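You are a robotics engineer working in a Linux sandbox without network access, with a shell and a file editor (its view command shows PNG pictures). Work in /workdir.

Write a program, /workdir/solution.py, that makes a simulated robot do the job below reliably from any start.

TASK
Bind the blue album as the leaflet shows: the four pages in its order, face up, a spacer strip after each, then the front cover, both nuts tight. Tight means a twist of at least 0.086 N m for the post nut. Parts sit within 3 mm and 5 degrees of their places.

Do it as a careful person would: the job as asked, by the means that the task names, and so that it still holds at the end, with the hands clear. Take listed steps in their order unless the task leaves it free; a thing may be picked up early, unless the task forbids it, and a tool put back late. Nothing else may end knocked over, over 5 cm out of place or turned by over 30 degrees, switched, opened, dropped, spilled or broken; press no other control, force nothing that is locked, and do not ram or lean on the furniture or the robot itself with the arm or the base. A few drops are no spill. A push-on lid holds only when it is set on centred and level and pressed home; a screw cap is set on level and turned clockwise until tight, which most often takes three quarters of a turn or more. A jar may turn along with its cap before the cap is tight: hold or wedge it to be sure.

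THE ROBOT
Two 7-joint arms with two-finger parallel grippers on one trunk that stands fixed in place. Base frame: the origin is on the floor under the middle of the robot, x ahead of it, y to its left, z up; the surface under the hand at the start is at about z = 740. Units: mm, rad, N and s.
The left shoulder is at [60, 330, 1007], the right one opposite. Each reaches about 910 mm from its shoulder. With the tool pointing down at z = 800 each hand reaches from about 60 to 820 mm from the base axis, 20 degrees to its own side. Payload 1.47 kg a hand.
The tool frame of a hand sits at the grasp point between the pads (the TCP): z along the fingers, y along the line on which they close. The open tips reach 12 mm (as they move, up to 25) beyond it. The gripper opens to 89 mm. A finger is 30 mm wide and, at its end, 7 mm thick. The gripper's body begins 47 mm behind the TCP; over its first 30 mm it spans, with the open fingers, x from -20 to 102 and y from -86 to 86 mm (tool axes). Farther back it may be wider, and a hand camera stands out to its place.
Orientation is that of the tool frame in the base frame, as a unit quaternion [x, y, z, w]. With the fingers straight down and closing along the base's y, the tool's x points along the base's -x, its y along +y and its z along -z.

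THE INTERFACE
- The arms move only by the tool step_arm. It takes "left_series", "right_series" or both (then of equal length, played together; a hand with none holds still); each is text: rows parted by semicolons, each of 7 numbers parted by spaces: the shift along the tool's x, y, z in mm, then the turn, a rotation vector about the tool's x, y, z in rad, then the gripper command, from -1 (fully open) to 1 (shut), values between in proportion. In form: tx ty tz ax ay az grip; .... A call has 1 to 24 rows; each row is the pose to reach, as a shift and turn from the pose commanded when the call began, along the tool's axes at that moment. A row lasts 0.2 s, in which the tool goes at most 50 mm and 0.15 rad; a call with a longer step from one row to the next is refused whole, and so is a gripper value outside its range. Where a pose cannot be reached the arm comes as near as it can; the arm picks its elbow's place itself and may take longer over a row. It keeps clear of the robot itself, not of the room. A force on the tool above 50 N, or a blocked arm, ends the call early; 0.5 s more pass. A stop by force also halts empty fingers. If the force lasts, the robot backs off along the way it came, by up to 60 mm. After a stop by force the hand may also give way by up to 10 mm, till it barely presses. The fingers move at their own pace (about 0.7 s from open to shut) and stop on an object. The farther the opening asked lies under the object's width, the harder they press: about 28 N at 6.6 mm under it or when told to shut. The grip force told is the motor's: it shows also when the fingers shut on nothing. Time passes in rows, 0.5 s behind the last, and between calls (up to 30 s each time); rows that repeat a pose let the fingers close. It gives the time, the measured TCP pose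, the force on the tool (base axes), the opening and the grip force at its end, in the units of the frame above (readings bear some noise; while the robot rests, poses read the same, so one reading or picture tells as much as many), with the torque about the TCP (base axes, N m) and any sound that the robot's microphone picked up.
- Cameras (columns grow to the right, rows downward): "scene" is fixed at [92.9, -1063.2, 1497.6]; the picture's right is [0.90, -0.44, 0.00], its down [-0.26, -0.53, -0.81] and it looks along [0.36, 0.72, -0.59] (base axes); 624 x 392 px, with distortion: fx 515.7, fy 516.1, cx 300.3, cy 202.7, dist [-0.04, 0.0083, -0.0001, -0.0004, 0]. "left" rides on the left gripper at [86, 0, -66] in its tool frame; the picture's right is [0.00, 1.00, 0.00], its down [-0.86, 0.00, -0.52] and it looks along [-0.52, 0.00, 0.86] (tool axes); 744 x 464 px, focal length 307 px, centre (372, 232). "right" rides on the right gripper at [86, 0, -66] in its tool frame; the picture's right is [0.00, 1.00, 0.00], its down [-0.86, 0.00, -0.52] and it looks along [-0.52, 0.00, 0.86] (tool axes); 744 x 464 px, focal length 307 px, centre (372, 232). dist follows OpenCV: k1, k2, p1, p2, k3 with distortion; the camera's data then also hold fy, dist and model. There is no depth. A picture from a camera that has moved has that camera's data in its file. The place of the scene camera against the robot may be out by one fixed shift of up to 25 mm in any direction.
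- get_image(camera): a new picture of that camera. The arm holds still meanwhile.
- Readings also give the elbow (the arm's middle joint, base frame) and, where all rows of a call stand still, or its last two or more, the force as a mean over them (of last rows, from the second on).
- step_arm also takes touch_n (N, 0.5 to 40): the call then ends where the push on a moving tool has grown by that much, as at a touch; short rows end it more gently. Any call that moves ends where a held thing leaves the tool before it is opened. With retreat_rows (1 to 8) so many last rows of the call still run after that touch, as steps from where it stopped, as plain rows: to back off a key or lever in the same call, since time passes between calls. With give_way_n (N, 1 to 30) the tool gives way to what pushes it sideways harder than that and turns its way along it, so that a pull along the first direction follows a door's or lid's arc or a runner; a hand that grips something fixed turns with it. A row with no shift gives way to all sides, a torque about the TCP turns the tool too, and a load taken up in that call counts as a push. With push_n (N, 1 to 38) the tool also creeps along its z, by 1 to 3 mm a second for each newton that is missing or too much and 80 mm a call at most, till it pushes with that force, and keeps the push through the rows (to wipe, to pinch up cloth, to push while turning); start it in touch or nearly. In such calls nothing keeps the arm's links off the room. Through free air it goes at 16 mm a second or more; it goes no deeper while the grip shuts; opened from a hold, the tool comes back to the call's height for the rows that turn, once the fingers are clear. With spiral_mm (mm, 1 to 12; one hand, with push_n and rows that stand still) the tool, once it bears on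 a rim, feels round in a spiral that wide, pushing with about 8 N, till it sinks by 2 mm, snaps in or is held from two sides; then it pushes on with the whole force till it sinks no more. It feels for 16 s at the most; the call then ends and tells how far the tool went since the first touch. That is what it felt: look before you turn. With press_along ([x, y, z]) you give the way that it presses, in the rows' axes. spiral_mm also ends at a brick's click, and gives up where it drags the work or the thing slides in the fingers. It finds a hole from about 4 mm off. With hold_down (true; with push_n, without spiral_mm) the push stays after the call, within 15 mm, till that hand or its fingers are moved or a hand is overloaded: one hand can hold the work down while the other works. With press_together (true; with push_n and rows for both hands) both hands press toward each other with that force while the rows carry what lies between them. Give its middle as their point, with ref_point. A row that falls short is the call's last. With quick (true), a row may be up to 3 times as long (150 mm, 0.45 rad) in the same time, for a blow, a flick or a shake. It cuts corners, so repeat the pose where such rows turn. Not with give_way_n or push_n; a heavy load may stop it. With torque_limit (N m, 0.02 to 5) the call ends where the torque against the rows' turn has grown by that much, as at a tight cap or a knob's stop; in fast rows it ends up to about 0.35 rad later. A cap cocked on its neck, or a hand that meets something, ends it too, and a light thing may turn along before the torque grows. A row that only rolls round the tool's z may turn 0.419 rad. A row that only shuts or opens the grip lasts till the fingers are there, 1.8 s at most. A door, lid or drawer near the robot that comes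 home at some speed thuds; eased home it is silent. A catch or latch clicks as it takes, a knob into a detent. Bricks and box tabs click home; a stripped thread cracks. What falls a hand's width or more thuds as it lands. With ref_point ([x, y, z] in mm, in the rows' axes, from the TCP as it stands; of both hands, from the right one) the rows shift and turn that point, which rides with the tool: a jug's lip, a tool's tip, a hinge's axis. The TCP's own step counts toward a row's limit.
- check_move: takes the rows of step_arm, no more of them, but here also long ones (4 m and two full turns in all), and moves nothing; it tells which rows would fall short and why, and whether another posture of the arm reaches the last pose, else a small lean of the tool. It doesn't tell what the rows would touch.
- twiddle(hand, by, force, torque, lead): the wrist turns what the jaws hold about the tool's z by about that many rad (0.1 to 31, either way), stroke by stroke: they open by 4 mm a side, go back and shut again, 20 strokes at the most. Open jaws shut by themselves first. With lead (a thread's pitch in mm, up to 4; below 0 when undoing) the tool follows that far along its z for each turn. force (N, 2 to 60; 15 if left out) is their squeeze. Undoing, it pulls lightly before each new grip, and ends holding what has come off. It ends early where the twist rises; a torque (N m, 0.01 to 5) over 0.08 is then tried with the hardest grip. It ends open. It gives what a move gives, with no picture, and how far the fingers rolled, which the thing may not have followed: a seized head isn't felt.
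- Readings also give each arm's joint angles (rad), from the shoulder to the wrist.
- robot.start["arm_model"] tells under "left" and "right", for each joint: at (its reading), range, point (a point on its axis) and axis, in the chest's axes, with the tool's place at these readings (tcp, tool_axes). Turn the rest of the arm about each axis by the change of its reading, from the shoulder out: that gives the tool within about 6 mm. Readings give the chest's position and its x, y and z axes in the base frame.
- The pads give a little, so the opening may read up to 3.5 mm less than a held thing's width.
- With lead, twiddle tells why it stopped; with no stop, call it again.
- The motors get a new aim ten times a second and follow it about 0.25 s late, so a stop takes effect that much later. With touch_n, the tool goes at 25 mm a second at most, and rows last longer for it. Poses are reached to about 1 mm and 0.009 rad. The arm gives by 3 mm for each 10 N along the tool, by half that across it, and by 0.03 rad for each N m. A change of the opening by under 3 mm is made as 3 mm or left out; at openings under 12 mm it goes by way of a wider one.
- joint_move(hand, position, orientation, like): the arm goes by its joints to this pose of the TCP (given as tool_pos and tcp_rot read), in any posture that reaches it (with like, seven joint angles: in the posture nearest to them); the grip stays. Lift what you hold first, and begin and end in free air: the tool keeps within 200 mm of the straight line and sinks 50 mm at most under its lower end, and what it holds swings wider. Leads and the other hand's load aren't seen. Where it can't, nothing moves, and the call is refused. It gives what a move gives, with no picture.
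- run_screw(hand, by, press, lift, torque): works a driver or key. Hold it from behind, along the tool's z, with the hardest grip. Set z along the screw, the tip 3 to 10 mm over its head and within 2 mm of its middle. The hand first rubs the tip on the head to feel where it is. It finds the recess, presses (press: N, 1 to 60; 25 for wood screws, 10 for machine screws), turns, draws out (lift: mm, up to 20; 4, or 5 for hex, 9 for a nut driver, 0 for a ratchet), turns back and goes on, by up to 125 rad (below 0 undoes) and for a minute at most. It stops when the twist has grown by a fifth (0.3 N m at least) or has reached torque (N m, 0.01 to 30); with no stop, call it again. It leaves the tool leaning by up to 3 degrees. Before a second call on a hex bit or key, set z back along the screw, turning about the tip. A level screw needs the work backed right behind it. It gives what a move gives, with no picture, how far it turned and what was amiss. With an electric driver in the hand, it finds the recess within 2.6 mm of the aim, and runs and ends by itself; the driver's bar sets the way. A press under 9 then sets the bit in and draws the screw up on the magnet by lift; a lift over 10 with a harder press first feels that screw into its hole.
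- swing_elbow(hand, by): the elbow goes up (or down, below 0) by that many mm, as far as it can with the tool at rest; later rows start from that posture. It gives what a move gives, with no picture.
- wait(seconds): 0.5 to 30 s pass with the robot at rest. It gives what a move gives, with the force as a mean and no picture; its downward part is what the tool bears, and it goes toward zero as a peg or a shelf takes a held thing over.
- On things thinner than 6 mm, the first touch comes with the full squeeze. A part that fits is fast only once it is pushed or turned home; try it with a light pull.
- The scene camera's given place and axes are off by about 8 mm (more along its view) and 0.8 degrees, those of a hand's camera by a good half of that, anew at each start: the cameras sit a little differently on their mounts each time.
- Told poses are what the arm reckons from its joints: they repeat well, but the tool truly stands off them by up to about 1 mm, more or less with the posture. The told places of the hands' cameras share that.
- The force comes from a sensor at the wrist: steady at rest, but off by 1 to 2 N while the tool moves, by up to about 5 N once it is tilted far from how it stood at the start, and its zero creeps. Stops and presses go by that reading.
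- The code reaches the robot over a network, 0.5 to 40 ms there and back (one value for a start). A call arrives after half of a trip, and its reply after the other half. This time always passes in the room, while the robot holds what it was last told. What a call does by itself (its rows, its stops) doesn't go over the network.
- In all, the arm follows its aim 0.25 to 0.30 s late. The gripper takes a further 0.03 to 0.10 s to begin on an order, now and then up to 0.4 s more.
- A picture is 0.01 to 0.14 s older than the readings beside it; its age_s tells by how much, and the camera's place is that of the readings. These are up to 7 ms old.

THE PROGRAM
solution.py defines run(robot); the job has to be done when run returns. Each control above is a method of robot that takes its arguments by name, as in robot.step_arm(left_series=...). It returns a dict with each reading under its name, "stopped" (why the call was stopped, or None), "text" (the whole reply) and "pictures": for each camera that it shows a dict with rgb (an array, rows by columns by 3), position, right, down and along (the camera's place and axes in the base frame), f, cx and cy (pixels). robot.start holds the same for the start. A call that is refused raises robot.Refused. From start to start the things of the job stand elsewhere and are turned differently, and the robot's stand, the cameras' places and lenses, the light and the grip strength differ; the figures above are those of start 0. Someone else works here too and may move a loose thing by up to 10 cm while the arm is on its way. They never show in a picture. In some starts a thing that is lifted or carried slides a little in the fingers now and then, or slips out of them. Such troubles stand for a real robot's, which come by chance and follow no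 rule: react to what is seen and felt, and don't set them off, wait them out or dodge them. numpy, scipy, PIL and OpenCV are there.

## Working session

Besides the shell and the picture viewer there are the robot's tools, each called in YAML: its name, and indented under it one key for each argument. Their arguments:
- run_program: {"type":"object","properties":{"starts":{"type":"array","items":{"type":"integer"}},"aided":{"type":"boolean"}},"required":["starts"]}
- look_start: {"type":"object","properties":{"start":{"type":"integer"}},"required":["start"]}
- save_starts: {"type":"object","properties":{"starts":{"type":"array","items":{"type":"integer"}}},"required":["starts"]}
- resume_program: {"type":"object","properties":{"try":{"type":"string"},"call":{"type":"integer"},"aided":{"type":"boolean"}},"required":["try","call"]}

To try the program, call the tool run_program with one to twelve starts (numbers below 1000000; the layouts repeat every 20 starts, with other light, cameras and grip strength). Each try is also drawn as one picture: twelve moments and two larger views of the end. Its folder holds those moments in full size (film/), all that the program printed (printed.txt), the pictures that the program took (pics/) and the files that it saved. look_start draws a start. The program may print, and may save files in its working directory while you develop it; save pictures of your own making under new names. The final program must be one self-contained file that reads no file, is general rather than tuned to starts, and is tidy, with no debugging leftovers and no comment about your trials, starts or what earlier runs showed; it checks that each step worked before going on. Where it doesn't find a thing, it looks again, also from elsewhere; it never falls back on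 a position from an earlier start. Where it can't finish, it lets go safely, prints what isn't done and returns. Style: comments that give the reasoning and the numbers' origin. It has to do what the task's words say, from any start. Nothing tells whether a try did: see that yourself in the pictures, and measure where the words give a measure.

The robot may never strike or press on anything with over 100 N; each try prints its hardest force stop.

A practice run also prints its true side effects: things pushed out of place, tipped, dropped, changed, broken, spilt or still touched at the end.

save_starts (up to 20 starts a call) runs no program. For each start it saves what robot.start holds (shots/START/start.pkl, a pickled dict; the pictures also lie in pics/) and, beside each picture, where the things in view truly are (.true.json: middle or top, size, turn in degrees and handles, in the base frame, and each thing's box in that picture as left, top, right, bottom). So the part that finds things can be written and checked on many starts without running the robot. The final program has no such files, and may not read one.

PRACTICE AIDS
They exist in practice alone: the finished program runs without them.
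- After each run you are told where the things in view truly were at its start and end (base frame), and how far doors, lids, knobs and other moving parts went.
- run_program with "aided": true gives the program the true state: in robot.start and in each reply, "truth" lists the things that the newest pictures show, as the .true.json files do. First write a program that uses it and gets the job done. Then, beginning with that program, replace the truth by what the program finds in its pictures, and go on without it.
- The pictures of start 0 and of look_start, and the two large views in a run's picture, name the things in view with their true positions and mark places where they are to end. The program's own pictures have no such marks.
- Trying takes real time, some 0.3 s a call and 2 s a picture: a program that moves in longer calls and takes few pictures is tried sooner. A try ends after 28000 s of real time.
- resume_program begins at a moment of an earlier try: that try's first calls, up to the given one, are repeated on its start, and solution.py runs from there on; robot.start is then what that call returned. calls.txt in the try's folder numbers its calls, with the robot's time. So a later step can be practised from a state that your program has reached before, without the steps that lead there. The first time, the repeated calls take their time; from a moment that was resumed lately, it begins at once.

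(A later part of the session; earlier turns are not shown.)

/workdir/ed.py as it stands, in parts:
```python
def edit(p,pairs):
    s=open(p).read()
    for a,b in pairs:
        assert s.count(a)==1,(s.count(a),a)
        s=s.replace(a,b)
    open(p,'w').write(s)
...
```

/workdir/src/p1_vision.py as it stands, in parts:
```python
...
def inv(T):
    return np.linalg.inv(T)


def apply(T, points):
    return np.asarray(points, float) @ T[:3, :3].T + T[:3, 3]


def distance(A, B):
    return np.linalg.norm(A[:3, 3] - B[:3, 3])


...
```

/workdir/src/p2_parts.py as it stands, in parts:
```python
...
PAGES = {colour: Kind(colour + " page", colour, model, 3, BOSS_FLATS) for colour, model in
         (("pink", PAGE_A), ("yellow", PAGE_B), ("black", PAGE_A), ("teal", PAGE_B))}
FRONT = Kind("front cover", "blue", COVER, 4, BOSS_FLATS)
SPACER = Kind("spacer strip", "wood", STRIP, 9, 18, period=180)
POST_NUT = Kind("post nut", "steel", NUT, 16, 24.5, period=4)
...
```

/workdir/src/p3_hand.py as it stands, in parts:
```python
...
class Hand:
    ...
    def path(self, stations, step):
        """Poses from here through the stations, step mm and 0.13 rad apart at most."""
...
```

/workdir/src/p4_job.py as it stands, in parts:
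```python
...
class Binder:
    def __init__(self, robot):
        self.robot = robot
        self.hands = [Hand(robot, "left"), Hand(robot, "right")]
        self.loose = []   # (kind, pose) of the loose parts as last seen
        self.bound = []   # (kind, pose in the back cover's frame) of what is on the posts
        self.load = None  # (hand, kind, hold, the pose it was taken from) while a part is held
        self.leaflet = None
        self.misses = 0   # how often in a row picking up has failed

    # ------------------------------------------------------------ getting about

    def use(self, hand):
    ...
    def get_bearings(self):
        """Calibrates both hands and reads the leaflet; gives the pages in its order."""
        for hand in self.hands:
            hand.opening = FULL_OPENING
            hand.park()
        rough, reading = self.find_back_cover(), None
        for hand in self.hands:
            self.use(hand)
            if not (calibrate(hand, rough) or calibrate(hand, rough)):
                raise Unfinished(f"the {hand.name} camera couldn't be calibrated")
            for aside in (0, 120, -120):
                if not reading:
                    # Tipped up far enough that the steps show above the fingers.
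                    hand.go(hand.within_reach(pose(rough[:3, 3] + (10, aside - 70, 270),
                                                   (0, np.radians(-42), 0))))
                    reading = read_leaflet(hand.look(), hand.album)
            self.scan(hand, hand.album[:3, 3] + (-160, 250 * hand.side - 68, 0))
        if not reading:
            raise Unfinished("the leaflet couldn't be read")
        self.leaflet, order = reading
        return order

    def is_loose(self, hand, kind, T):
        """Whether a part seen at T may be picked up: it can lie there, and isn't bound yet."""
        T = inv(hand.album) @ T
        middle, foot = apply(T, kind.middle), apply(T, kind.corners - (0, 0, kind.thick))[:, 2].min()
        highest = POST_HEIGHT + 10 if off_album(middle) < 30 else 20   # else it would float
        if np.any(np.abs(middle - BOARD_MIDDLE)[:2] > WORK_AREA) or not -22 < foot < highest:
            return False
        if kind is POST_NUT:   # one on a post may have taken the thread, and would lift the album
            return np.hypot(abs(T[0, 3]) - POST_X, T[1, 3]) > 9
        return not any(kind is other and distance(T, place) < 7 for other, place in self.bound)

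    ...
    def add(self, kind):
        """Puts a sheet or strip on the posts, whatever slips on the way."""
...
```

```bash
cd /workdir; sed -n 321,620p src/p4_job.py; cat src/dbg.py src/chaos.py src/state.py mkstate.py mk.sh
```

```text
            log('dragged', show(hand.pose), hand.force)  #DBG
        self.find_fallen(hand, kind, middle + 30 * away)

    def pick_up(self, kind, hand, T, hold):
        log('FETCH', kind.name, hand.name, show(T), 'hold', show(hold))  #DBG
        self.use(hand)
        self.misses += 1
        point = apply(T, kind.middle)
        askew = tilt_of(T) > 1.5 or T[2, 3] > hand.album[2, 3] + kind.thick
        # Two looks on the way down, as someone may move the part meanwhile.
        for height in (85, 22):
            over = shifted(T @ hold, z=height)
            if height < 50:
                hand.grip(kind.width + PLAY)
            if not (hand.settle(over) if height < 50 else self.travel(hand, over, FULL_OPENING)):
                log('NOTE not there', show(over), show(hand.pose))  #DBG
                self.loose.append((kind, T))
                hand.park()
                return False
            T = kind.confirm(hand.look(), T, (5, 2, 3) if askew else (5, 1, 1))
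            if T is None or not self.is_loose(hand, kind, T):
                if askew or kind not in self.scan(hand, point):
                    self.find_fallen(hand, kind, point)
                return False
        if self.grasp(hand, kind, T @ hold):
            self.load, self.misses = (hand, kind, inv(T) @ hand.pose, T), 0
            self.lift()
            return True
        self.open_and_rise(hand, kind)
        self.find_fallen(hand, kind, point)
        return False

    def grasp(self, hand, kind, grasp):
        """Goes down till the tips touch, for the deepest hold, and shuts; tells whether it holds."""
        hand.go(grasp @ pose((0, 0, 7)), step=8, touch_n=4)
        if kind is POST_NUT and tilt_of(grasp) < 10:
            hand.settle(grasp @ pose((0, 0, NUT_SPARE)))
        else:
            hand.go(grasp @ pose((0, 0, -4)), step=2, touch_n=3)
        log('down', show(inv(grasp) @ hand.pose), hand.force)  #DBG
        # Standing on a page beside the part is no harm; higher up, the tips are on the part.
        if (inv(grasp) @ hand.pose)[2, 3] > 5.5:
            return False
        hand.grip(0)
        log('grip', hand.width, show(inv(grasp) @ hand.pose), hand.force)  #DBG
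        return hand.holds(kind.width)

    def lift(self):
        """Levels the held part about its highest corner, so none of it sinks, and lifts it."""
        hand, kind, hold, T = self.load
        for other, U in self.loose:
            # A sheet fits under a nut's head and would tip it over, so it is drawn clear first.
            nut = apply(inv(T), U[:3, 3])[:2]
            gap = np.clip(nut, *kind.corners[[0, -1], :2]) - nut
            if other is POST_NUT and kind.is_sheet and 0 < np.linalg.norm(gap) < 17:
                log('NOTE draw clear', gap)  #DBG
                T = T @ pose((*gap * (17 / np.linalg.norm(gap) - 1), 0))
                hand.go(T @ hold, step=3)
        corner = max(kind.corners, key=lambda corner: apply(T, corner)[2])
        flat = level(*apply(T, corner), yaw_of(T)) @ pose(-corner) @ hold
        clear = max(hand.album[2, 3] + CLEAR, flat[2, 3] + 20)
        if hand.holds(kind.width):
            hand.go(flat if kind.is_sheet else hand.raised(clear - 30), shifted(flat, z=clear - flat[2, 3]), step=20)

    def measure_hold(self):
        """Looks how the part sits in the fingers now; tells whether it is there and was seen."""
        hand, kind, hold, origin = self.load
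        if not hand.holds(kind.width):
            return False
        # A part that slides goes down, or along the pads.
        shifts = [(x, 0, z) for x in (0, -2.5, 2.5) for z in (0, -2.5, -5)]
        T, support = kind.locate(hand.look(), hand.pose @ inv(hold), (1.5, 2, 3), shifts)
        log('in hand', [round(support, 2)], show(inv(T) @ hand.pose), 'was', show(hold))  #DBG
        if support > 0.55:
            self.load = hand, kind, inv(T) @ hand.pose, origin
        return support > 0.55

    def open_and_rise(self, hand, kind):
        hand.grip(kind.width + PLAY)
        self.load = None
        hand.go(hand.raised(max(hand.album[2, 3] + CLEAR, hand.pose[2, 3] + 30)), step=20)

    def set_down(self, T=None):
        """Lays the held part at T, or where it came from; gives the point where it left the hand."""
        hand, kind, hold, origin = self.load
        if hand.holds(kind.width):
            self.travel(hand, shifted((origin if T is None else T) @ hold, z=15), step=25)
        if hand.holds(kind.width):
            hand.lower(hand.pose[2, 3] - 40, step=2, touch_n=3)
        point = apply(hand.pose @ inv(hold), kind.middle)
        self.open_and_rise(hand, kind)
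        return point

    # ------------------------------------------------------------ putting on

    def over_posts(self, place):
        """Brings the held part 2.5 mm over the posts' tips; tells whether it is there."""
        hand, kind, hold, _ = self.load
        seat = hand.album @ place
        above = shifted(seat, z=POST_HEIGHT + kind.thick + 2.5 - place[2, 3])
        if not (hand.holds(kind.width) and self.travel(hand, shifted(above, z=18) @ hold, step=25)
                and self.measure_hold()):
            return False
        now = self.load[2]
        # Far askew in the fingers, the part would bring the hand down on the posts.
        if distance(now, hold) > 10 or tilt_of(now @ inv(hold)) > 7:
            return False
        return hand.settle(above @ now, inv(now)[:3, 3])

    def depth(self):
        """How far the held part's underside, at the posts, is below their tips."""
        hand, kind, hold, _ = self.load
        return hand.album[2, 3] + POST_HEIGHT + kind.thick - (hand.pose @ inv(hold))[2, 3]

    def work_down(self, depth, step, touch_n):
        """Lowers the held part to this depth, rubbing where it catches; tells whether it did."""
        hand, kind, _, _ = self.load
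        for radius in (0, 1.0, 1.0, 1.5, 2.0):
            if radius:
                hand.rub(radius)
            if not hand.holds(kind.width):
                return False
            if self.depth() < depth - 1.5:
                hand.lower(hand.pose[2, 3] - (depth - self.depth()), step, touch_n)
            log('work', radius, round(depth, 1), round(self.depth(), 1), show(inv(hand.album) @ hand.pose @ inv(self.load[2])), hand.force)  #DBG
            if self.depth() > depth - 1.5:
                return hand.holds(kind.width)
        return False

    def thread(self, place):
        """Lowers the held sheet or strip over the posts; tells whether it came down on the stack."""
        hand, kind, _, _ = self.load
        full = POST_HEIGHT + kind.thick - place[2, 3]
        for _ in range(3):
            if not self.over_posts(place):
                return False
            # Slowly past the tips and the seam 8 mm under them; the holes clear by 0.7 mm. A sheet
            # that catches may tilt in the fingers before much is felt, so the camera checks.
            entered = self.work_down(min(11, full - 1), step=1.2, touch_n=2.5)
            if self.measure_hold() and entered and self.depth() > 8.5:
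                if self.work_down(full - 1.5, step=4, touch_n=4):
                    hand.lower(hand.pose[2, 3] - (full + 2 - self.depth()), step=1.5, touch_n=2.5)
                    log('seat', round(self.depth() - full, 1), hand.force)  #DBG
                    return True
        return False

    def stack_height(self):
        return sum(kind.thick for kind, _ in self.bound if kind is not POST_NUT)

    def lies_on_stack(self, hand, kind, place):
        """Looks whether a sheet or strip is on both posts, with no corner standing up."""
        seat = hand.album @ place
        for yaw in (0, 50):   # wood on the yellow page shows poorly in some lights
            view = self.look_at(hand, apply(seat, kind.middle), 125, yaw * hand.side)
            T = kind.confirm(view, seat, (1, 2, 1))
            if T is None:
                continue
            off = inv(seat) @ T
            log('seated?', show(off))  #DBG
            # Its holes let it lie 0.7 mm and 1.2 degrees off, and the camera errs by up to 2 mm.
            if (np.hypot(*off[:2, 3]) < 2.8 and abs(yaw_of(off)) < 3
                    and -5 < apply(off, kind.corners)[:, 2].max() < 3.5):
                return True
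        return False

    def add(self, kind):
        """Puts a sheet or strip on the posts, whatever slips on the way."""
        place = pose((0, 0, self.stack_height() + kind.thick))
        for _ in range(ATTEMPTS):
            if not self.fetch(kind, place):
                continue
            hand = self.load[0]
            if self.thread(place):
                point = apply(hand.album @ place, kind.middle)
                self.open_and_rise(hand, kind)
            else:
                point = self.set_down()
            # One that slipped over the posts may have landed right by itself.
            if self.lies_on_stack(hand, kind, place):
                self.bound.append((kind, place))
                return
            log('FALLEN', kind.name, point)  #DBG
            self.find_fallen(hand, kind, point)
        raise Unfinished(f"the {kind.name} couldn't be put on")

    # ------------------------------------------------------------ the nuts

    def start_nut(self, place):
        """Sets the held nut on its post; tells whether the post has entered it."""
        hand = self.load[0]
        # Seen at a slant, a nut's rim lies 0.6 mm nearer the camera than its bore. Unscrewed,
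        # the bore takes in 2.5 mm of the post.
        if not (self.over_posts(place @ pose((-0.6, 0, 0))) and self.work_down(3, step=1, touch_n=3)):
            return False
        hand.lower(hand.pose[2, 3] - 3, step=1, touch_n=3)
        log('nut on', round(self.depth(), 1), hand.force)  #DBG
        return hand.holds(POST_NUT.width)

    def reach_round(self, hand, place, height):
        """Brings the open fingers round the nut that stands this far over its place."""
        grasp = hand.album @ place @ POST_NUT.handle @ pose((0, 0, height + NUT_SPARE + TIP))
        over = shifted(grasp, z=20)
        return (self.travel(hand, over, POST_NUT.width + PLAY) and hand.settle(over)
                and hand.lower(grasp[2, 3], step=3, touch_n=4))

    def tighten(self, hand, place):
        """Turns the nut between the fingers; tells whether it came tight.

        It is tight when the twist is reached and a second try turns it no further. The thread
        has a pitch of 1 mm and takes 38 rad; past 50 the tips would near the cover.
        """
        self.load, rolled = None, 0
        for _ in range(6):
            reply = hand.read(self.robot.twiddle(hand=hand.name, by=22, torque=TWIST, lead=1.0))
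            log('twiddled', hand.width, show(inv(hand.album @ place) @ hand.pose))  #DBG
            hand.opening = POST_NUT.width + PLAY
            rolled += reply["fingers rolled"]
            if hand.width < POST_NUT.width or rolled > 50:   # it ends 8 mm wider than what it held
                return False
            if "twist" in (reply["stopped"] or "") and reply["fingers rolled"] < 0.2:
                return True
            # The strokes leave the hand a little askew.
            hand.settle(level(*apply(hand.album, place[:3, 3])[:2], hand.pose[2, 3],
                              yaw_of(hand.pose)))
        return False

    def nut_height(self, hand, place):
        """How far over its place a nut stands on this post; None if none is there."""
        seat = apply(hand.album, place[:3, 3])
        view = self.look_at(hand, seat - (0, 20, 0), 110)
        T = POST_NUT.confirm(view, pose(seat + (0, 0, 2)), (3, 3, 0))
        if T is None:
            return None
        # Its size tells the distance poorly; better is where the line of sight meets the post.
        sight, to_seat = T[:3, 3] - view.camera[:3, 3], seat - view.camera[:3, 3]
        off = sight * (to_seat[:2] @ sight[:2]) / (sight[:2] @ sight[:2]) - to_seat
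        log('seated? nut', off)  #DBG
        return max(off[2], 0) if np.hypot(*off[:2]) < 3 and -7 < off[2] < 9 else None

    def fasten(self, x):
        """Sees to it that a tight nut is on the post at x, whatever slips on the way."""
        place = pose((x, 0, self.stack_height() + POST_NUT.thick))
        near = max(self.hands, key=lambda hand: hand.side * hand.album[1, 3])
        height = self.nut_height(near, place)
        for _ in range(ATTEMPTS):
            if height is not None:
                hand = near
                ready = self.reach_round(hand, place, height)
            elif self.fetch(POST_NUT, place):
                hand = self.load[0]
                ready = self.start_nut(place)
            else:
                continue
            tight = ready and self.tighten(hand, place)
            if self.load:
                point = self.set_down()
            else:
                point = apply(hand.album, place[:3, 3])
                self.open_and_rise(hand, POST_NUT)
            height = self.nut_height(hand, place)
            if height is None:
                log('FALLEN post nut', point)  #DBG
                self.find_fallen(hand, POST_NUT, point)
            elif tight and height < 2.5:   # unscrewed it stands 5.5 mm higher
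                self.bound.append((POST_NUT, place))
                return
        raise Unfinished("a post nut couldn't be screwed tight")

    # ------------------------------------------------------------ the whole

    def bind(self):
        for page in self.get_bearings():
            self.add(page)
            self.add(SPACER)
        self.add(FRONT)
        # The second nut may ease the first, so that is tried once more.
        for x in (POST_X, -POST_X, POST_X):
            self.fasten(x)

    def clear_away(self):
        if self.load:
            self.set_down()
        for hand in self.hands:
            hand.park()


def run(robot):
    binder = Binder(robot)
    try:
        binder.bind()
        print("The album is bound and both nuts are tight.")
    except Unfinished as trouble:
        print("Not done:", trouble, "- on the posts so far:", [kind.name for kind, _ in binder.bound])
    binder.clear_away()


import pickle as _pk, time as _time
_L=[];_F=open('dbg.txt','w');_N=[0,0.0]
np.set_printoptions(suppress=True,precision=2,linewidth=200)
def show(T): return '%.2f %.2f %.2f y%.2f t%.2f'%(*T[:3,3],yaw_of(T),tilt_of(T))
def log(*a): print('[%d p%d %.0fs]'%(_N[0],len(_L)-1,_N[1]),*a,file=_F,flush=True)
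_look=Hand.look
def look(self):
    v=_look(self);_L.append(dict(arm=self.name,png=cv2.imencode('.jpg',np.clip(v.rgb,0,255).astype('u1'),[1,97,cv2.IMWRITE_JPEG_SAMPLING_FACTOR,0x111111])[1],camera=v.camera,mount=self.mount,album=self.album,tool=v.tool,w=self.width,q=self.joints,call=_N[0]));return v
Hand.look=look
class _R:
    def __init__(s,r): s.r=r;s.start=r.start;s.Refused=r.Refused
    def __getattr__(s,n):
        f=getattr(s.r,n)
        def g(**k):
            try: o=f(**k)
            except s.Refused as e:
                log('REFUSED',n,e);raise
            _N[0]+=1;_N[1]=o.get('t',_N[1])
            if o.get('stopped') and 'as much as was asked' not in o['stopped']: log('STOP',n,o['stopped'])
            odd={a:b for a,b in o.items() if not a.startswith(('left','right','chest')) and a not in ('t','text','stopped','pictures','truth')}
            if odd: log('EXTRA',n,odd)
            if 'truth' in o and n=='get_image': _T.append((_N[0],o['truth']))
            return o
        return g
_T=[]
_B=[];_init=Binder.__init__
def init(s,r): _init(s,r);_B.append(s)
Binder.__init__=init
_run=run
def run(robot):
    try: _run(_R(robot))
    finally:
        b=_B[0];log('END',_time.process_time())
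        _pk.dump(dict(log=_L,truth=_T,hands={h.name:(h.mount,h.cast,h.album) for h in b.hands}),open('log.pkl','wb'))
# practice only: lets go of the load now and then while carrying
import random as _rnd
_rng=_rnd.Random()
_play=Hand.play
_drops={}
def play(self,poses,**g):
    b=_B[0]
    if not _drops: _rng.seed(int(abs(b.robot.start['left_tool_pos'][0]*1000+b.robot.start['right_tool_pos'][1]*77)+b.robot.start['pictures']['left']['rgb'].sum())); _drops['x']=0
    if b.load and b.load[0] is self and self.opening==0 and not g and len(poses)>4 and self.holds(b.load[1].width):
        kind=b.load[1];key=(kind.name,len(b.bound))
        far=np.linalg.norm((poses[-1][:2,3]-self.pose[:2,3]))
        if far>60 and key not in _drops and (_drops.__setitem__(key,1) or _rng.random()<CHAOS.get(kind.name.split()[-1],0)):
            _drops[key]=1
            n=len(poses);at=_rng.randrange(max(0,n//3),n-2);poses=poses[:at+3]
            rows=[]
            for i,T in enumerate(poses):
                step = OVER @ inv(self.pose) @ T @ OVER
                grip=1-2*(kind.width+7)/FULL_OPENING if at<=i<at+2 else 1
                rows.append(" ".join(f"{v:.4f}" for v in (*step[:3, 3], *turn_of(step), grip)))
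            log('NOTE chaos drop',kind.name,at,n,show(inv(self.album)@poses[at]@inv(b.load[2])))
            self.read(self.robot.step_arm(**{self.name+'_series':'; '.join(rows)}));return 'dropped'
    return _play(self,poses,**g)
Hand.play=play
CHAOS={'page':0.25,'strip':0.35,'cover':0.3,'nut':0.8}
STATE={'left': [[[0.9999760815656477, 0.001732229708952339, 0.006695944806273249, 3.9517973749410653], [-0.0017753819162230182, 0.9999776614132234, 0.006443965672792156, -1.055838849434105], [-0.006684632799547264, -0.0064556994025433264, 0.9999568188824751, 1.949889660391957], [0.0, 0.0, 0.0, 1.0]], [1.0058797407001345, 0.9993355552997277, 0.9947847040001375], [[0.999999978312982, -0.00020826434003867338, 0.0, 485.63414291255623], [0.00020826434003867338, 0.999999978312982, 0.0, 168.63244829893455], [0.0, 0.0, 1.0, 753.0985790683958], [0.0, 0.0, 0.0, 1.0]]], 'right': [[[0.9999985058570118, -0.0014353501082025604, -0.0009633554956999808, -1.12051350091799], [0.0014261063057695437, 0.9999535860733445, -0.009528479409812218, -1.5875767872415796], [0.00097698748654054, 0.009527091325554404, 0.9999541389615455, -6.231124719742667], [0.0, 0.0, 0.0, 1.0]], [1.0121994483858585, 0.9932017712059276, 0.9945987804082138], [[0.999999927257994, -0.00038142365787835356, 0.0, 484.482456371051], [0.00038142365787835356, 0.999999927257994, 0.0, 168.203620055818], [0.0, 0.0, 1.0, 753.4384909959568], [0.0, 0.0, 0.0, 1.0]]]}
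def _run(robot):
    b=Binder(robot);left,right=b.hands
    for h in b.hands: h.mount,h.cast,h.album=map(np.array,STATE[h.name])
    b.leaflet=level(653.23,32.95,740.10,-75.00)@pose(turn=(np.radians(60),0,0))
    for k in [PAGES['pink'],SPACER,PAGES['yellow'],SPACER,PAGES['black'],SPACER,PAGES['teal'],SPACER,FRONT][:9]:
        b.bound.append((k,pose((0,0,b.stack_height()+k.thick))))
    try:
        b.find_fallen(left,POST_NUT,np.array([517,169,850.]));b.tighten=lambda *a:1/0;b.fasten(32)
        print('done')
    except (Unfinished,ZeroDivisionError) as e: print(e)
    b.load=None
import sys,re
from dev import *
# usage: mkstate.py run n_bound 'python statement(s) using b, hand'
D=load(sys.argv[1]);txt=open(glob.glob(f'/workdir/runs/{sys.argv[1]}*/dbg.txt')[0]).read()
m=re.search(r'leaflet [\d.]+ (\S+) (\S+) (\S+) y(\S+)',txt).groups()
open('/workdir/src/state.py','w').write('STATE='+repr({k:[np.array(a).tolist() for a in v] for k,v in D['hands'].items()})+f'''
def _run(robot):
    b=Binder(robot);left,right=b.hands
    for h in b.hands: h.mount,h.cast,h.album=map(np.array,STATE[h.name])
    b.leaflet=level({m[0]},{m[1]},{m[2]},{m[3]})@pose(turn=(np.radians(60),0,0))
    for k in [PAGES['pink'],SPACER,PAGES['yellow'],SPACER,PAGES['black'],SPACER,PAGES['teal'],SPACER,FRONT][:{sys.argv[2]}]:
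        b.bound.append((k,pose((0,0,b.stack_height()+k.thick))))
    try:
        {sys.argv[3]}
        print('done')
    except (Unfinished,ZeroDivisionError) as e: print(e)
    b.load=None
''')
#!/bin/sh
cd /workdir; cat src/p1_vision.py src/p2_parts.py src/p3_hand.py src/p4_job.py src/dbg.py $1 > solution.py; python3 -m py_compile solution.py && wc -l solution.py
```

```bash
cd /workdir; grep -v EXTRA runs/021_start105/dbg.txt | grep -v '  fit' | cut -c1-220 | tail -50; cat runs/021_start105/calls.txt | sed -n 310,345p | cut -c1-200; ls runs/021_start105 runs/021_start105/film; cat v1.py
```

```text
[8 p3 477s] seen [('nut upside down', '496.95 207.63 759.36 y-0.00 t0.41')]
[12 p4 491s] confirm post nut 0.33 519.61 167.97 823.72 y0.00 t0.00 False
[12 p4 491s] cost (np.int64(0), 0, 20)
[12 p4 491s] NOTE relay nut upside down 496.95 207.63 759.36 y-0.00 t0.41 -180.00 -280.00 20.00 y90.00 t70.00
[12 p4 491s] FETCH nut upside down left 496.95 207.63 759.36 y-120.00 t0.41 hold -10.59 0.00 19.09 y0.00 t20.00
[15 p5 500s] confirm nut upside down 0.96 497.17 207.92 759.76 y-120.00 t0.39 True
[20 p6 504s] confirm nut upside down 0.88 497.76 208.62 759.74 y-120.00 t0.39 True
[22 p6 508s] down -0.28 0.03 -1.68 y-0.12 t0.18 [-0.2  0.4  0.2]
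[23 p6 508s] grip 24.4 -0.26 0.11 -0.83 y-0.12 t0.18 [-0.6  1.2  2.5]
[34 p7 540s] joint_move left 0 [-1.84  1.05  2.16  2.37 -0.81  1.55 -2.46]
[45 p10 568s] seen [('post nut', '398.13 -12.87 764.58 y-0.00 t1.81'), ('nut on its side', '306.75 -110.85 766.81 y89.69 t2.56')]
[45 p10 568s] cost (np.int64(0), 0, 0)
[45 p10 568s] FETCH post nut right 398.13 -12.87 764.58 y-0.00 t1.81 hold 0.00 0.00 9.50 y0.00 t0.00
[49 p11 585s] confirm post nut 1.0 397.18 -13.05 764.68 y-0.00 t1.81 True
[54 p12 589s] confirm post nut 1.0 397.31 -13.02 764.75 y0.00 t1.76 True
[60 p12 596s] down -0.07 0.54 3.65 y-0.12 t0.07 [ 0.3  0.5 -0.7]
[61 p12 597s] grip 24.4 -0.23 0.56 4.95 y-0.12 t0.07 [ 0.2  0.6 -0.6]
[64 p13 602s] in hand [0.93] -0.74 0.08 14.95 y-0.12 t0.08 was -0.23 0.56 14.45 y-0.12 t0.07
[67 p13 606s] work 0 3 3.3 31.75 0.39 72.71 y-0.02 t0.08 [ 1.   0.2 -0.5]
[68 p13 607s] nut on 3.3 [1.3 0.2 0. ]
[68 p13 607s] END 9.620578208
310 503.1 s step_arm
311 504.0 s step_arm
312 504.1 s get_image
313 505.6 s step_arm
314 507.6 s step_arm
315 508.5 s step_arm
316 510.3 s step_arm
317 515.3 s step_arm
318 518.5 s step_arm
319 521.9 s step_arm
320 522.9 s step_arm
321 524.6 s step_arm
322 529.7 s step_arm
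323 530.7 s step_arm
324 530.7 s get_image
325 534.1 s step_arm
326 540.0 s joint_move
327 543.6 s step_arm
328 543.6 s get_image
329 547.0 s step_arm
330 552.0 s step_arm
331 553.4 s step_arm
332 553.4 s get_image
333 558.4 s step_arm
334 559.5 s step_arm
335 564.5 s step_arm
336 568.3 s step_arm
337 568.3 s get_image
338 578.5 s step_arm
339 582.0 s step_arm
340 585.0 s step_arm
341 585.0 s get_image
342 586.3 s step_arm
343 587.5 s step_arm
344 588.4 s step_arm
345 589.4 s step_arm
runs/021_start105:
calls.txt
dbg.txt
film
film.png
log.pkl
pics
printed.txt
solution.py

runs/021_start105/film:
00_0s.png
01_26s.png
02_52s.png
03_88s.png
04_111s.png
05_144s.png
06_181s.png
07_228s.png
08_290s.png
09_406s.png
10_502s.png
11_607s.png
from dev import *
D=load(sys.argv[1]);ids=[int(a) for a in sys.argv[2].split(',')]
ims=[]
for i in ids:
    im=D['log'][i]['rgb'].copy();cv2.putText(im,str(i),(5,25),0,.8,(255,255,0),2);ims.append(im)
sheet(ims,int(sys.argv[3]) if len(sys.argv)>3 else 2)
```

```bash
cd /workdir; cat ed.py; cat > /tmp/e.py <<'EOF'
import sys; sys.path.insert(0,'/workdir')
from ed import *
edit('src/p4_job.py',[
("""        self.leaflet = None
        self.misses = 0   # how often in a row picking up has failed
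""","""        self.leaflet, self.order = None, list(PAGES.values())   # till it has been read
        self.misses = 0     # how often in a row picking up has failed
        self.dragged = []   # the poses from which parts were to be dragged
"""),
('''"""Calibrates both hands and reads the leaflet; gives the pages in its order."""''','''"""Calibrates both hands, reads the leaflet and looks where the parts lie."""'''),
("""        self.leaflet, order = reading
        return order
""","""        self.leaflet, self.order = reading
"""),
("""        T = inv(hand.album) @ T
        middle, foot =""","""        if sum(distance(T, U) < 4 for U in self.dragged) > 1:
            return False   # what two drags didn't move is a trick of the light
        T = inv(hand.album) @ T
        middle, foot ="""),
("""        self.misses = 0
        middle = apply(T, kind.middle)
""","""        self.misses = 0
        self.dragged.append(T)
        middle = apply(T, kind.middle)
"""),
("""        near = max(self.hands, key=lambda hand: hand.side * hand.album[1, 3])
""","""        self.bound = [part for part in self.bound if distance(part[1], place) > 1]
        near = max(self.hands, key=lambda hand: hand.side * hand.album[1, 3])
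"""),
("""    def bind(self):
        for page in self.get_bearings():
            self.add(page)
            self.add(SPACER)
        self.add(FRONT)
""","""    def layers(self):
        return [kind for page in self.order for kind in (page, SPACER)] + [FRONT]

    def bind(self):
        self.get_bearings()
        for kind in self.layers():
            self.add(kind)
"""),
("""    except Unfinished as trouble:
        print("Not done:", trouble, "- on the posts so far:", [kind.name for kind, _ in binder.bound])
""","""    except (Unfinished, robot.Refused) as trouble:
        missing = (binder.layers() + [POST_NUT, POST_NUT])[len(binder.bound):]
        print(f"Stopped: {trouble}. Not put on:", ", ".join(kind.name for kind in missing))
"""),
])
EOF
python3 /tmp/e.py; python3 mkstate.py 020_start105 9 'b.find_fallen(left,POST_NUT,np.array([517,169,850.]));[b.fasten(x) for x in (32,-32)]'; ./mk.sh src/state.py
```

```text
def edit(p,pairs):
    s=open(p).read()
    for a,b in pairs:
        assert s.count(a)==1,(s.count(a),a)
        s=s.replace(a,b)
    open(p,'w').write(s)
def between(p,a,b,new):
    s=open(p).read();assert s.count(a)==1,(a,s.count(a));i=s.index(a);j=s.index(b,i) if b else len(s)
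    open(p,'w').write(s[:i]+new+s[j:])
1370 solution.py
```

resume_program:
  try: "020_start105"
  call: 292

```text
start 105: the program ran to its end; ended at 1069 s after 151 calls; force stops 0; side effects: none; picture: runs/022_start105/film.png
truly, at the start (base frame, mm): pink page middle [335.0, -114.0, 755.0], turned -88.0 degrees; spacer strip middle [335.0, -245.0, 753.0], turned -87.0 degrees; yellow page middle [490.0, 316.0, 755.0], turned -93.0 degrees; spacer strip middle [335.0, 445.0, 753.0], turned -92.0 degrees; black page middle [490.0, -114.0, 755.0], turned -92.0 degrees; spacer strip middle [490.0, -245.0, 753.0], turned -93.0 degrees; teal page middle [335.0, 316.0, 755.0], turned -87.0 degrees; spacer strip middle [499.0, 429.0, 753.0], turned 79.0 degrees; front cover middle [322.0, 100.0, 755.0], turned -92.0 degrees; post nut middle [398.0, -13.0, 757.0], turned -90.0 degrees; post nut middle [398.0, 213.0, 757.0], turned -90.0 degrees; grey project board middle [410.0, 100.0, 747.0], turned -90.0 degrees; back cover middle [485.0, 100.0, 781.0], turned -90.0 degrees; album leaflet middle [745.0, 57.0, 873.0], turned -75.0 degrees
truly, at the end (base frame, mm): pink page middle [485.0, 102.0, 759.0], turned -90.0 degrees; yellow page middle [485.0, 101.0, 771.0], turned -90.0 degrees; black page middle [484.0, 101.0, 783.0], turned -90.0 degrees; teal page middle [484.0, 101.0, 795.0], turned -90.0 degrees; front cover middle [485.0, 100.0, 807.0], turned -90.0 degrees; post nut middle [516.0, 168.0, 813.0], turned -108.0 degrees; post nut middle [452.0, 168.0, 813.0], turned 70.0 degrees; back cover middle [485.0, 100.0, 781.0], turned -90.0 degrees; grey project board middle [410.0, 100.0, 747.0], turned -90.0 degrees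; album leaflet middle [745.0, 57.0, 873.0], turned -75.0 degrees
done
```

```bash
cd /workdir; grep -v EXTRA runs/022_start105/dbg.txt | grep -v '  fit' | cut -c1-200 | tail -42; python3 mkstate.py 020_start106 9 'b.bound.append((POST_NUT,pose((32,0,68))));b.find_fallen(left,POST_NUT,np.array([494,142,850.]));b.fasten(-32)'; ./mk.sh src/state.py
```

```text
[59 p12 595s] grip 24.4 -0.23 -0.36 4.21 y-0.11 t0.19 [ 0.6  0.6 -0.4]
[62 p13 600s] in hand [0.93] -0.22 -0.05 13.87 y-0.11 t0.18 was -0.23 -0.36 13.71 y-0.11 t0.19
[65 p13 604s] work 0 3 2.6 31.71 0.20 73.39 y-0.02 t0.20 [-0.6 -1.2 -0.4]
[66 p13 605s] nut on 2.6 [-0.1 -0.7 -0.2]
[67 p13 668s] twiddled 37.6 0.02 -0.22 15.76 y69.20 t0.83
[69 p13 729s] twiddled 37.6 0.52 -0.42 13.36 y58.90 t0.67
[73 p13 754s] STOP twiddle the twist at the wrist rose to the torque asked for
[73 p13 754s] twiddled 36.4 0.32 -0.22 13.66 y149.13 t0.32
[75 p13 766s] STOP twiddle the twist at the wrist rose to the torque asked for
[75 p13 766s] twiddled 35.6 -0.38 0.38 13.76 y144.70 t0.26
[80 p13 780s] joint_move right 0 [-1.84  1.04  2.17  2.37 -0.8   1.55 -2.46]
[82 p14 784s] confirm post nut 1.0 514.59 167.66 824.65 y-0.00 t0.02 True
[82 p14 784s] seated? nut [ 0.01 -0.03 -1.14]
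[85 p15 791s] confirm post nut 0.3 455.88 166.59 823.35 y0.00 t0.01 False
[85 p15 791s] cost (np.int64(0), 0, 20)
[85 p15 791s] NOTE relay nut on its side 305.18 -111.29 766.40 y89.39 t3.42 -180.00 -280.00 20.00 y90.00 t70.00
[85 p15 791s] FETCH nut on its side left 305.18 -111.29 766.40 y89.39 t3.42 hold -10.59 0.00 11.09 y0.00 t20.00
[87 p16 795s] confirm nut on its side 0.68 305.44 -111.17 766.13 y90.19 t3.41 True
[91 p17 798s] confirm nut on its side 0.67 305.16 -108.91 766.04 y91.29 t3.42 True
[93 p17 801s] down 0.57 0.17 1.46 y0.05 t0.12 [-0.3  0.1  0.4]
[94 p17 802s] grip 24.4 0.55 -1.19 2.30 y0.08 t0.06 [1.1 0.1 1.2]
[104 p18 830s] joint_move left 0 [-1.84  1.05  2.16  2.36 -0.8   1.55 -2.46]
[115 p21 858s] seen [('post nut', '306.75 -111.84 763.85 y0.00 t1.99'), ('post nut', '395.45 -16.64 753.96 y-0.00 t12.06'), ('post nut', '395.32 -66.12 751.88 y0.00 t11.66'), ('post nut', '271.14 -16.
[115 p21 858s] cost (np.int64(0), 0, 0)
[115 p21 858s] FETCH post nut right 306.75 -111.84 763.85 y0.00 t1.99 hold 0.00 0.00 9.50 y0.00 t0.00
[119 p22 875s] confirm post nut 1.0 306.00 -112.31 764.07 y-0.00 t1.99 True
[123 p23 878s] confirm post nut 0.94 306.78 -112.58 763.68 y-0.00 t1.97 True
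[127 p23 883s] down 0.27 -0.31 4.13 y0.00 t0.15 [ 0.   0.7 -0.2]
[128 p23 884s] grip 23.2 0.37 -0.31 4.03 y-0.01 t0.35 [-0.1  0.3 -0.3]
[131 p24 889s] in hand [0.98] 0.33 0.22 12.94 y-0.01 t0.36 was 0.37 -0.31 13.53 y-0.01 t0.35
[133 p24 892s] work 0 3 1.4 -32.55 -0.04 74.62 y-0.02 t0.34 [-0.1  0.3  2. ]
[134 p24 897s] work 1.0 3 4.2 -31.92 -0.32 71.82 y-0.13 t0.03 [ 2.9  0.8 -0.8]
[135 p24 898s] nut on 4.2 [ 1.2  0.1 -0.3]
[136 p24 961s] twiddled 35.2 0.12 0.41 13.26 y69.20 t0.23
[142 p24 1041s] STOP twiddle the twist at the wrist rose to the torque asked for
[142 p24 1041s] twiddled 36.0 0.62 0.61 10.06 y-146.20 t0.16
[145 p24 1054s] STOP twiddle the twist at the wrist rose to the torque asked for
[145 p24 1054s] twiddled 36.4 -0.28 -0.29 10.26 y-146.31 t0.00
[149 p24 1065s] joint_move right 0 [-1.84  1.04  2.16  2.37 -0.8   1.55 -2.46]
[151 p25 1069s] confirm post nut 1.0 450.10 167.12 824.36 y-0.00 t0.01 True
[151 p25 1069s] seated? nut [ 0.11 -0.41 -2.74]
[151 p25 1069s] END 15.313659094
1370 solution.py
```

resume_program:
  try: "020_start106"
  call: 402

```text
start 106: the program ran to its end; ended at 1460 s after 218 calls; force stops 0; side effects: none; picture: runs/023_start106/film.png
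truly, at the start (base frame, mm): pink page middle [385.0, -214.0, 755.0], turned -88.0 degrees; spacer strip middle [406.0, -346.0, 753.0], turned 87.0 degrees; yellow page middle [540.0, 216.0, 755.0], turned -93.0 degrees; spacer strip middle [385.0, 345.0, 753.0], turned -92.0 degrees; black page middle [540.0, -214.0, 755.0], turned -92.0 degrees; spacer strip middle [540.0, -345.0, 753.0], turned -93.0 degrees; teal page middle [385.0, 216.0, 755.0], turned -87.0 degrees; spacer strip middle [528.0, 362.0, 753.0], turned -4.0 degrees; front cover middle [372.0, 0.0, 755.0], turned -92.0 degrees; post nut middle [448.0, -113.0, 757.0], turned -90.0 degrees; post nut middle [448.0, 113.0, 757.0], turned -90.0 degrees; back cover middle [535.0, 0.0, 781.0], turned -90.0 degrees; grey project board middle [460.0, 0.0, 747.0], turned -90.0 degrees; album leaflet middle [743.0, -34.0, 873.0], turned -88.0 degrees
truly, at the end (base frame, mm): pink page middle [535.0, 1.0, 759.0], turned -90.0 degrees; spacer strip middle [536.0, 67.0, 760.0], turned 90.0 degrees; yellow page middle [535.0, 0.0, 771.0], turned -90.0 degrees; spacer strip middle [536.0, 68.0, 784.0], turned -90.0 degrees; black page middle [536.0, 1.0, 783.0], turned -90.0 degrees; spacer strip middle [536.0, 67.0, 772.0], turned -90.0 degrees; teal page middle [535.0, 1.0, 795.0], turned -90.0 degrees; spacer strip middle [536.0, 69.0, 796.0], turned -90.0 degrees; front cover middle [537.0, 0.0, 807.0], turned -90.0 degrees; post nut middle [568.0, 68.0, 813.0], turned -130.0 degrees; post nut middle [350.0, 260.0, 760.0], turned 13.0 degrees; grey project board middle [460.0, 0.0, 747.0], turned -90.0 degrees; back cover middle [536.0, 0.0, 781.0], turned -90.0 degrees; napkin middle [730.0, 561.0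, 767.0], its own corners [[629.0, 667.0, 785.0], [667.0, 530.0, 740.0], [822.0, 466.0, 748.0], [881.0, 547.0, 755.0]], 23% lying open
a post nut couldn't be screwed tight
```

```bash
cd /workdir; grep -v EXTRA runs/023_start106/dbg.txt | grep -v '  fit' | cut -c1-260 | tail -70
```

```text
[30 p8 977s] seen [('nut upside down', '490.01 162.52 758.31 y-0.00 t1.49')]
[30 p8 977s] cost (np.int64(0), 0, 20)
[30 p8 977s] NOTE relay nut upside down 490.01 162.52 758.31 y-0.00 t1.49 -180.00 180.00 20.00 y90.00 t70.00
[30 p8 977s] FETCH nut upside down left 490.01 162.52 758.31 y-0.00 t1.49 hold -10.59 0.00 19.09 y0.00 t20.00
[34 p9 992s] confirm nut upside down 0.91 490.47 162.36 758.68 y-0.00 t1.47 True
[39 p10 997s] confirm nut upside down 0.77 490.17 162.18 759.02 y-0.00 t1.45 True
[41 p10 1000s] down 0.29 -0.45 -0.74 y0.03 t0.33 [-1.2  0.3  0.1]
[42 p10 1001s] grip 24.5 0.30 -0.74 -0.11 y0.03 t0.33 [-1.4 -1.2  1. ]
[57 p14 1032s] seen [('nut on its side', '354.69 248.73 765.74 y90.20 t11.24'), ('post nut', '321.58 142.50 752.79 y-0.00 t9.80'), ('post nut', '443.40 364.20 757.16 y-0.00 t6.95')]
[57 p14 1032s] cost (np.int64(0), 0, 20)
[57 p14 1032s] NOTE relay nut on its side 354.69 248.73 765.74 y90.20 t11.24 -180.00 -60.00 20.00 y90.00 t70.00
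[57 p14 1032s] FETCH nut on its side left 354.69 248.73 765.74 y90.20 t11.24 hold -10.59 0.00 11.09 y0.00 t20.00
[61 p15 1050s] confirm nut on its side 0.87 354.97 248.28 766.29 y91.64 t11.24 True
[64 p16 1052s] confirm nut on its side 0.52 355.54 248.13 766.90 y91.54 t11.23 True
[73 p20 1069s] seen [('nut on its side', '355.95 248.90 764.98 y89.53 t3.60'), ('nut on its side', '350.50 248.42 788.04 y88.71 t10.96'), ('post nut', '446.33 142.60 752.18 y-0.00 t10.38'), ('post nut', '321.92 142.85 753.09 y-0.00 t9.28'), ('post nut', '445.0
[73 p20 1069s] cost (np.int64(0), 0, 20)
[73 p20 1069s] NOTE relay nut on its side 350.50 248.42 788.04 y88.71 t10.96 -180.00 -60.00 20.00 y90.00 t70.00
[73 p20 1069s] FETCH nut on its side left 350.50 248.42 788.04 y88.71 t10.96 hold -10.59 0.00 11.09 y0.00 t20.00
[76 p21 1080s] confirm nut on its side 0.5 348.63 246.46 788.93 y90.40 t10.96 True
[84 p25 1095s] seen [('nut on its side', '355.61 248.75 765.04 y90.21 t6.77'), ('post nut', '444.43 242.08 788.67 y0.00 t0.51'), ('post nut', '442.62 363.55 758.29 y-0.00 t7.36'), ('post nut', '444.42 264.22 788.56 y-0.00 t0.58'), ('post nut', '335.53 154.74 7
[84 p25 1095s] NOTE drag post nut 444.43 242.08 788.67 y0.00 t0.51 left 444.43 242.08 814.17 y105.00 t0.00 [-0.35  0.94  0.  ] (np.int64(0), 0, np.float64(-242.0753716072192), np.float64(-0.9952129699871496))
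[90 p25 1124s] pressed 443.70 242.10 773.50 y104.79 t0.23 [-0.3  0.1 -0.1]
[91 p25 1127s] dragged 428.10 282.20 773.40 y105.11 t0.36 [ 0.1 -3.9  4.7]
[100 p29 1143s] seen [('nut on its side', '354.24 248.54 764.53 y91.08 t11.48'), ('post nut', '521.19 353.24 789.25 y0.00 t4.28'), ('post nut', '498.07 368.32 750.94 y-0.00 t8.56')]
[100 p29 1143s] cost (np.int64(0), 0, 0)
[100 p29 1143s] FETCH post nut left 521.19 353.24 789.25 y0.00 t4.28 hold 0.00 0.00 9.50 y0.00 t0.00
[103 p30 1157s] confirm post nut 0.33 524.89 348.43 789.97 y0.00 t4.28 True
[111 p34 1169s] seen [('post nut', '490.23 365.50 788.39 y0.00 t3.90'), ('post nut', '473.68 292.80 751.56 y0.00 t7.03'), ('post nut', '577.53 344.14 788.60 y-0.00 t1.06')]
[111 p34 1169s] cost (np.int64(0), 0, 0)
[111 p34 1169s] FETCH post nut left 490.23 365.50 788.39 y0.00 t3.90 hold 0.00 0.00 9.50 y0.00 t0.00
[114 p35 1183s] confirm post nut 0.24 489.50 367.24 788.42 y0.00 t3.90 True
[122 p39 1196s] seen [('post nut', '507.73 280.39 788.86 y0.00 t8.12')]
[122 p39 1196s] NOTE drag post nut 507.73 280.39 788.86 y0.00 t8.12 left 507.73 280.39 814.36 y90.00 t0.00 [-0.1  1.   0. ] (np.int64(0), 0, np.float64(-280.38880188042407), np.float64(-0.9951770899781265))
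[127 p39 1217s] pressed 507.80 280.20 773.50 y90.32 t0.16 [-0.3 -0.5  0.6]
[128 p39 1220s] dragged 503.30 324.90 773.70 y90.32 t0.00 [ 0.  -2.3  3.1]
[137 p43 1237s] seen [('post nut', '598.21 292.63 751.90 y-0.00 t11.87'), ('post nut', '553.41 359.31 789.26 y0.00 t12.47')]
[137 p43 1237s] cost (np.int64(0), 0, 0)
[137 p43 1237s] FETCH post nut left 553.41 359.31 789.26 y150.00 t12.47 hold 0.00 0.00 9.50 y0.00 t0.00
[139 p44 1246s] confirm post nut 0.35 558.02 361.39 788.10 y150.00 t12.47 True
[148 p48 1263s] seen [('post nut', '495.28 301.12 789.03 y0.00 t10.72')]
[148 p48 1263s] cost (np.int64(0), 0, 0)
[148 p48 1263s] FETCH post nut left 495.28 301.12 789.03 y0.00 t10.72 hold 0.00 0.00 9.50 y0.00 t0.00
[151 p49 1277s] confirm post nut 0.28 497.69 300.92 789.18 y0.00 t10.72 True
[159 p53 1290s] seen [('post nut', '597.24 367.38 753.15 y-0.00 t12.49'), ('post nut', '597.49 342.77 752.61 y0.00 t12.25'), ('post nut', '487.22 357.53 789.30 y-0.00 t5.58')]
[159 p53 1290s] NOTE drag post nut 487.22 357.53 789.30 y-0.00 t5.58 left 487.22 357.53 814.80 y105.00 t0.00 [-0.13  0.99  0.  ] (np.int64(0), 0, np.float64(-357.5309624105512), np.float64(-0.991830521251357))
[164 p53 1312s] pressed 487.10 357.10 773.50 y104.79 t0.00 [-0.6 -0.3  0.7]
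[165 p53 1316s] dragged 480.40 401.10 773.50 y104.79 t0.16 [-0.7 -3.   3.7]
[174 p57 1332s] seen []
[174 p57 1332s] seen []
[174 p57 1332s] seen []
[174 p57 1332s] cost (np.int64(0), 0, 0)
[174 p57 1332s] FETCH post nut left 577.53 344.14 788.60 y-0.00 t1.06 hold 0.00 0.00 9.50 y0.00 t0.00
[176 p57 1354s] TRAVEL None 575.10 343.90 886.40 y7.68 t0.70 577.70 344.18 883.09 y-0.00 t1.06 [-3.05 -0.25  3.02  1.97  0.04  0.94 -3.06]
[176 p57 1354s] NOTE not there 577.70 344.18 883.09 y-0.00 t1.06 575.10 343.90 886.40 y7.68 t0.70
[178 p57 1357s] joint_move left 0 [-1.84  1.05  2.16  2.37 -0.8   1.55 -2.46]
[178 p57 1357s] cost (np.int64(0), 0, 0)
[178 p57 1357s] FETCH post nut left 444.42 264.22 788.56 y-0.00 t0.58 hold 0.00 0.00 9.50 y0.00 t0.00
[180 p58 1359s] confirm post nut 0.38 448.79 267.27 788.98 y-0.00 t0.59 True
[188 p62 1372s] seen [('nut on its side', '356.22 248.53 765.33 y91.02 t2.98'), ('nut on its side', '355.52 248.73 783.99 y93.10 t18.35'), ('post nut', '457.32 352.17 788.98 y0.00 t5.94')]
[188 p62 1372s] NOTE drag nut on its side 355.52 248.73 783.99 y93.10 t18.35 left 355.43 251.68 808.99 y120.00 t0.00 [-0.58  0.81  0.  ] (np.int64(0), 0, np.float64(-251.68289759208088), np.float64(-0.9952407838882342))
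[193 p62 1399s] pressed 354.70 251.40 796.70 y119.90 t0.41 [-1.3  0.6  2.9]
[194 p62 1402s] dragged 328.60 288.10 793.40 y119.90 t0.51 [-0.6  0.   0.6]
[206 p66 1430s] seen [('nut on its side', '349.16 262.66 767.12 y83.06 t36.37'), ('post nut', '398.46 353.83 789.37 y0.00 t5.66'), ('post nut', '446.82 216.34 750.31 y-0.00 t8.82')]
[206 p66 1430s] cost (np.int64(0), 0, 0)
[206 p66 1430s] FETCH post nut left 398.46 353.83 789.37 y0.00 t5.66 hold 0.00 0.00 9.50 y0.00 t0.00
[210 p67 1447s] confirm post nut 0.27 400.06 353.93 789.25 y-0.00 t5.67 True
[218 p71 1460s] seen [('nut on its side', '348.58 261.58 764.01 y83.99 t39.49')]
[218 p71 1460s] seen []
[218 p71 1460s] seen [('post nut', '349.64 261.93 765.64 y5.66 t45.37')]
[218 p71 1460s] END 97.826486429
```

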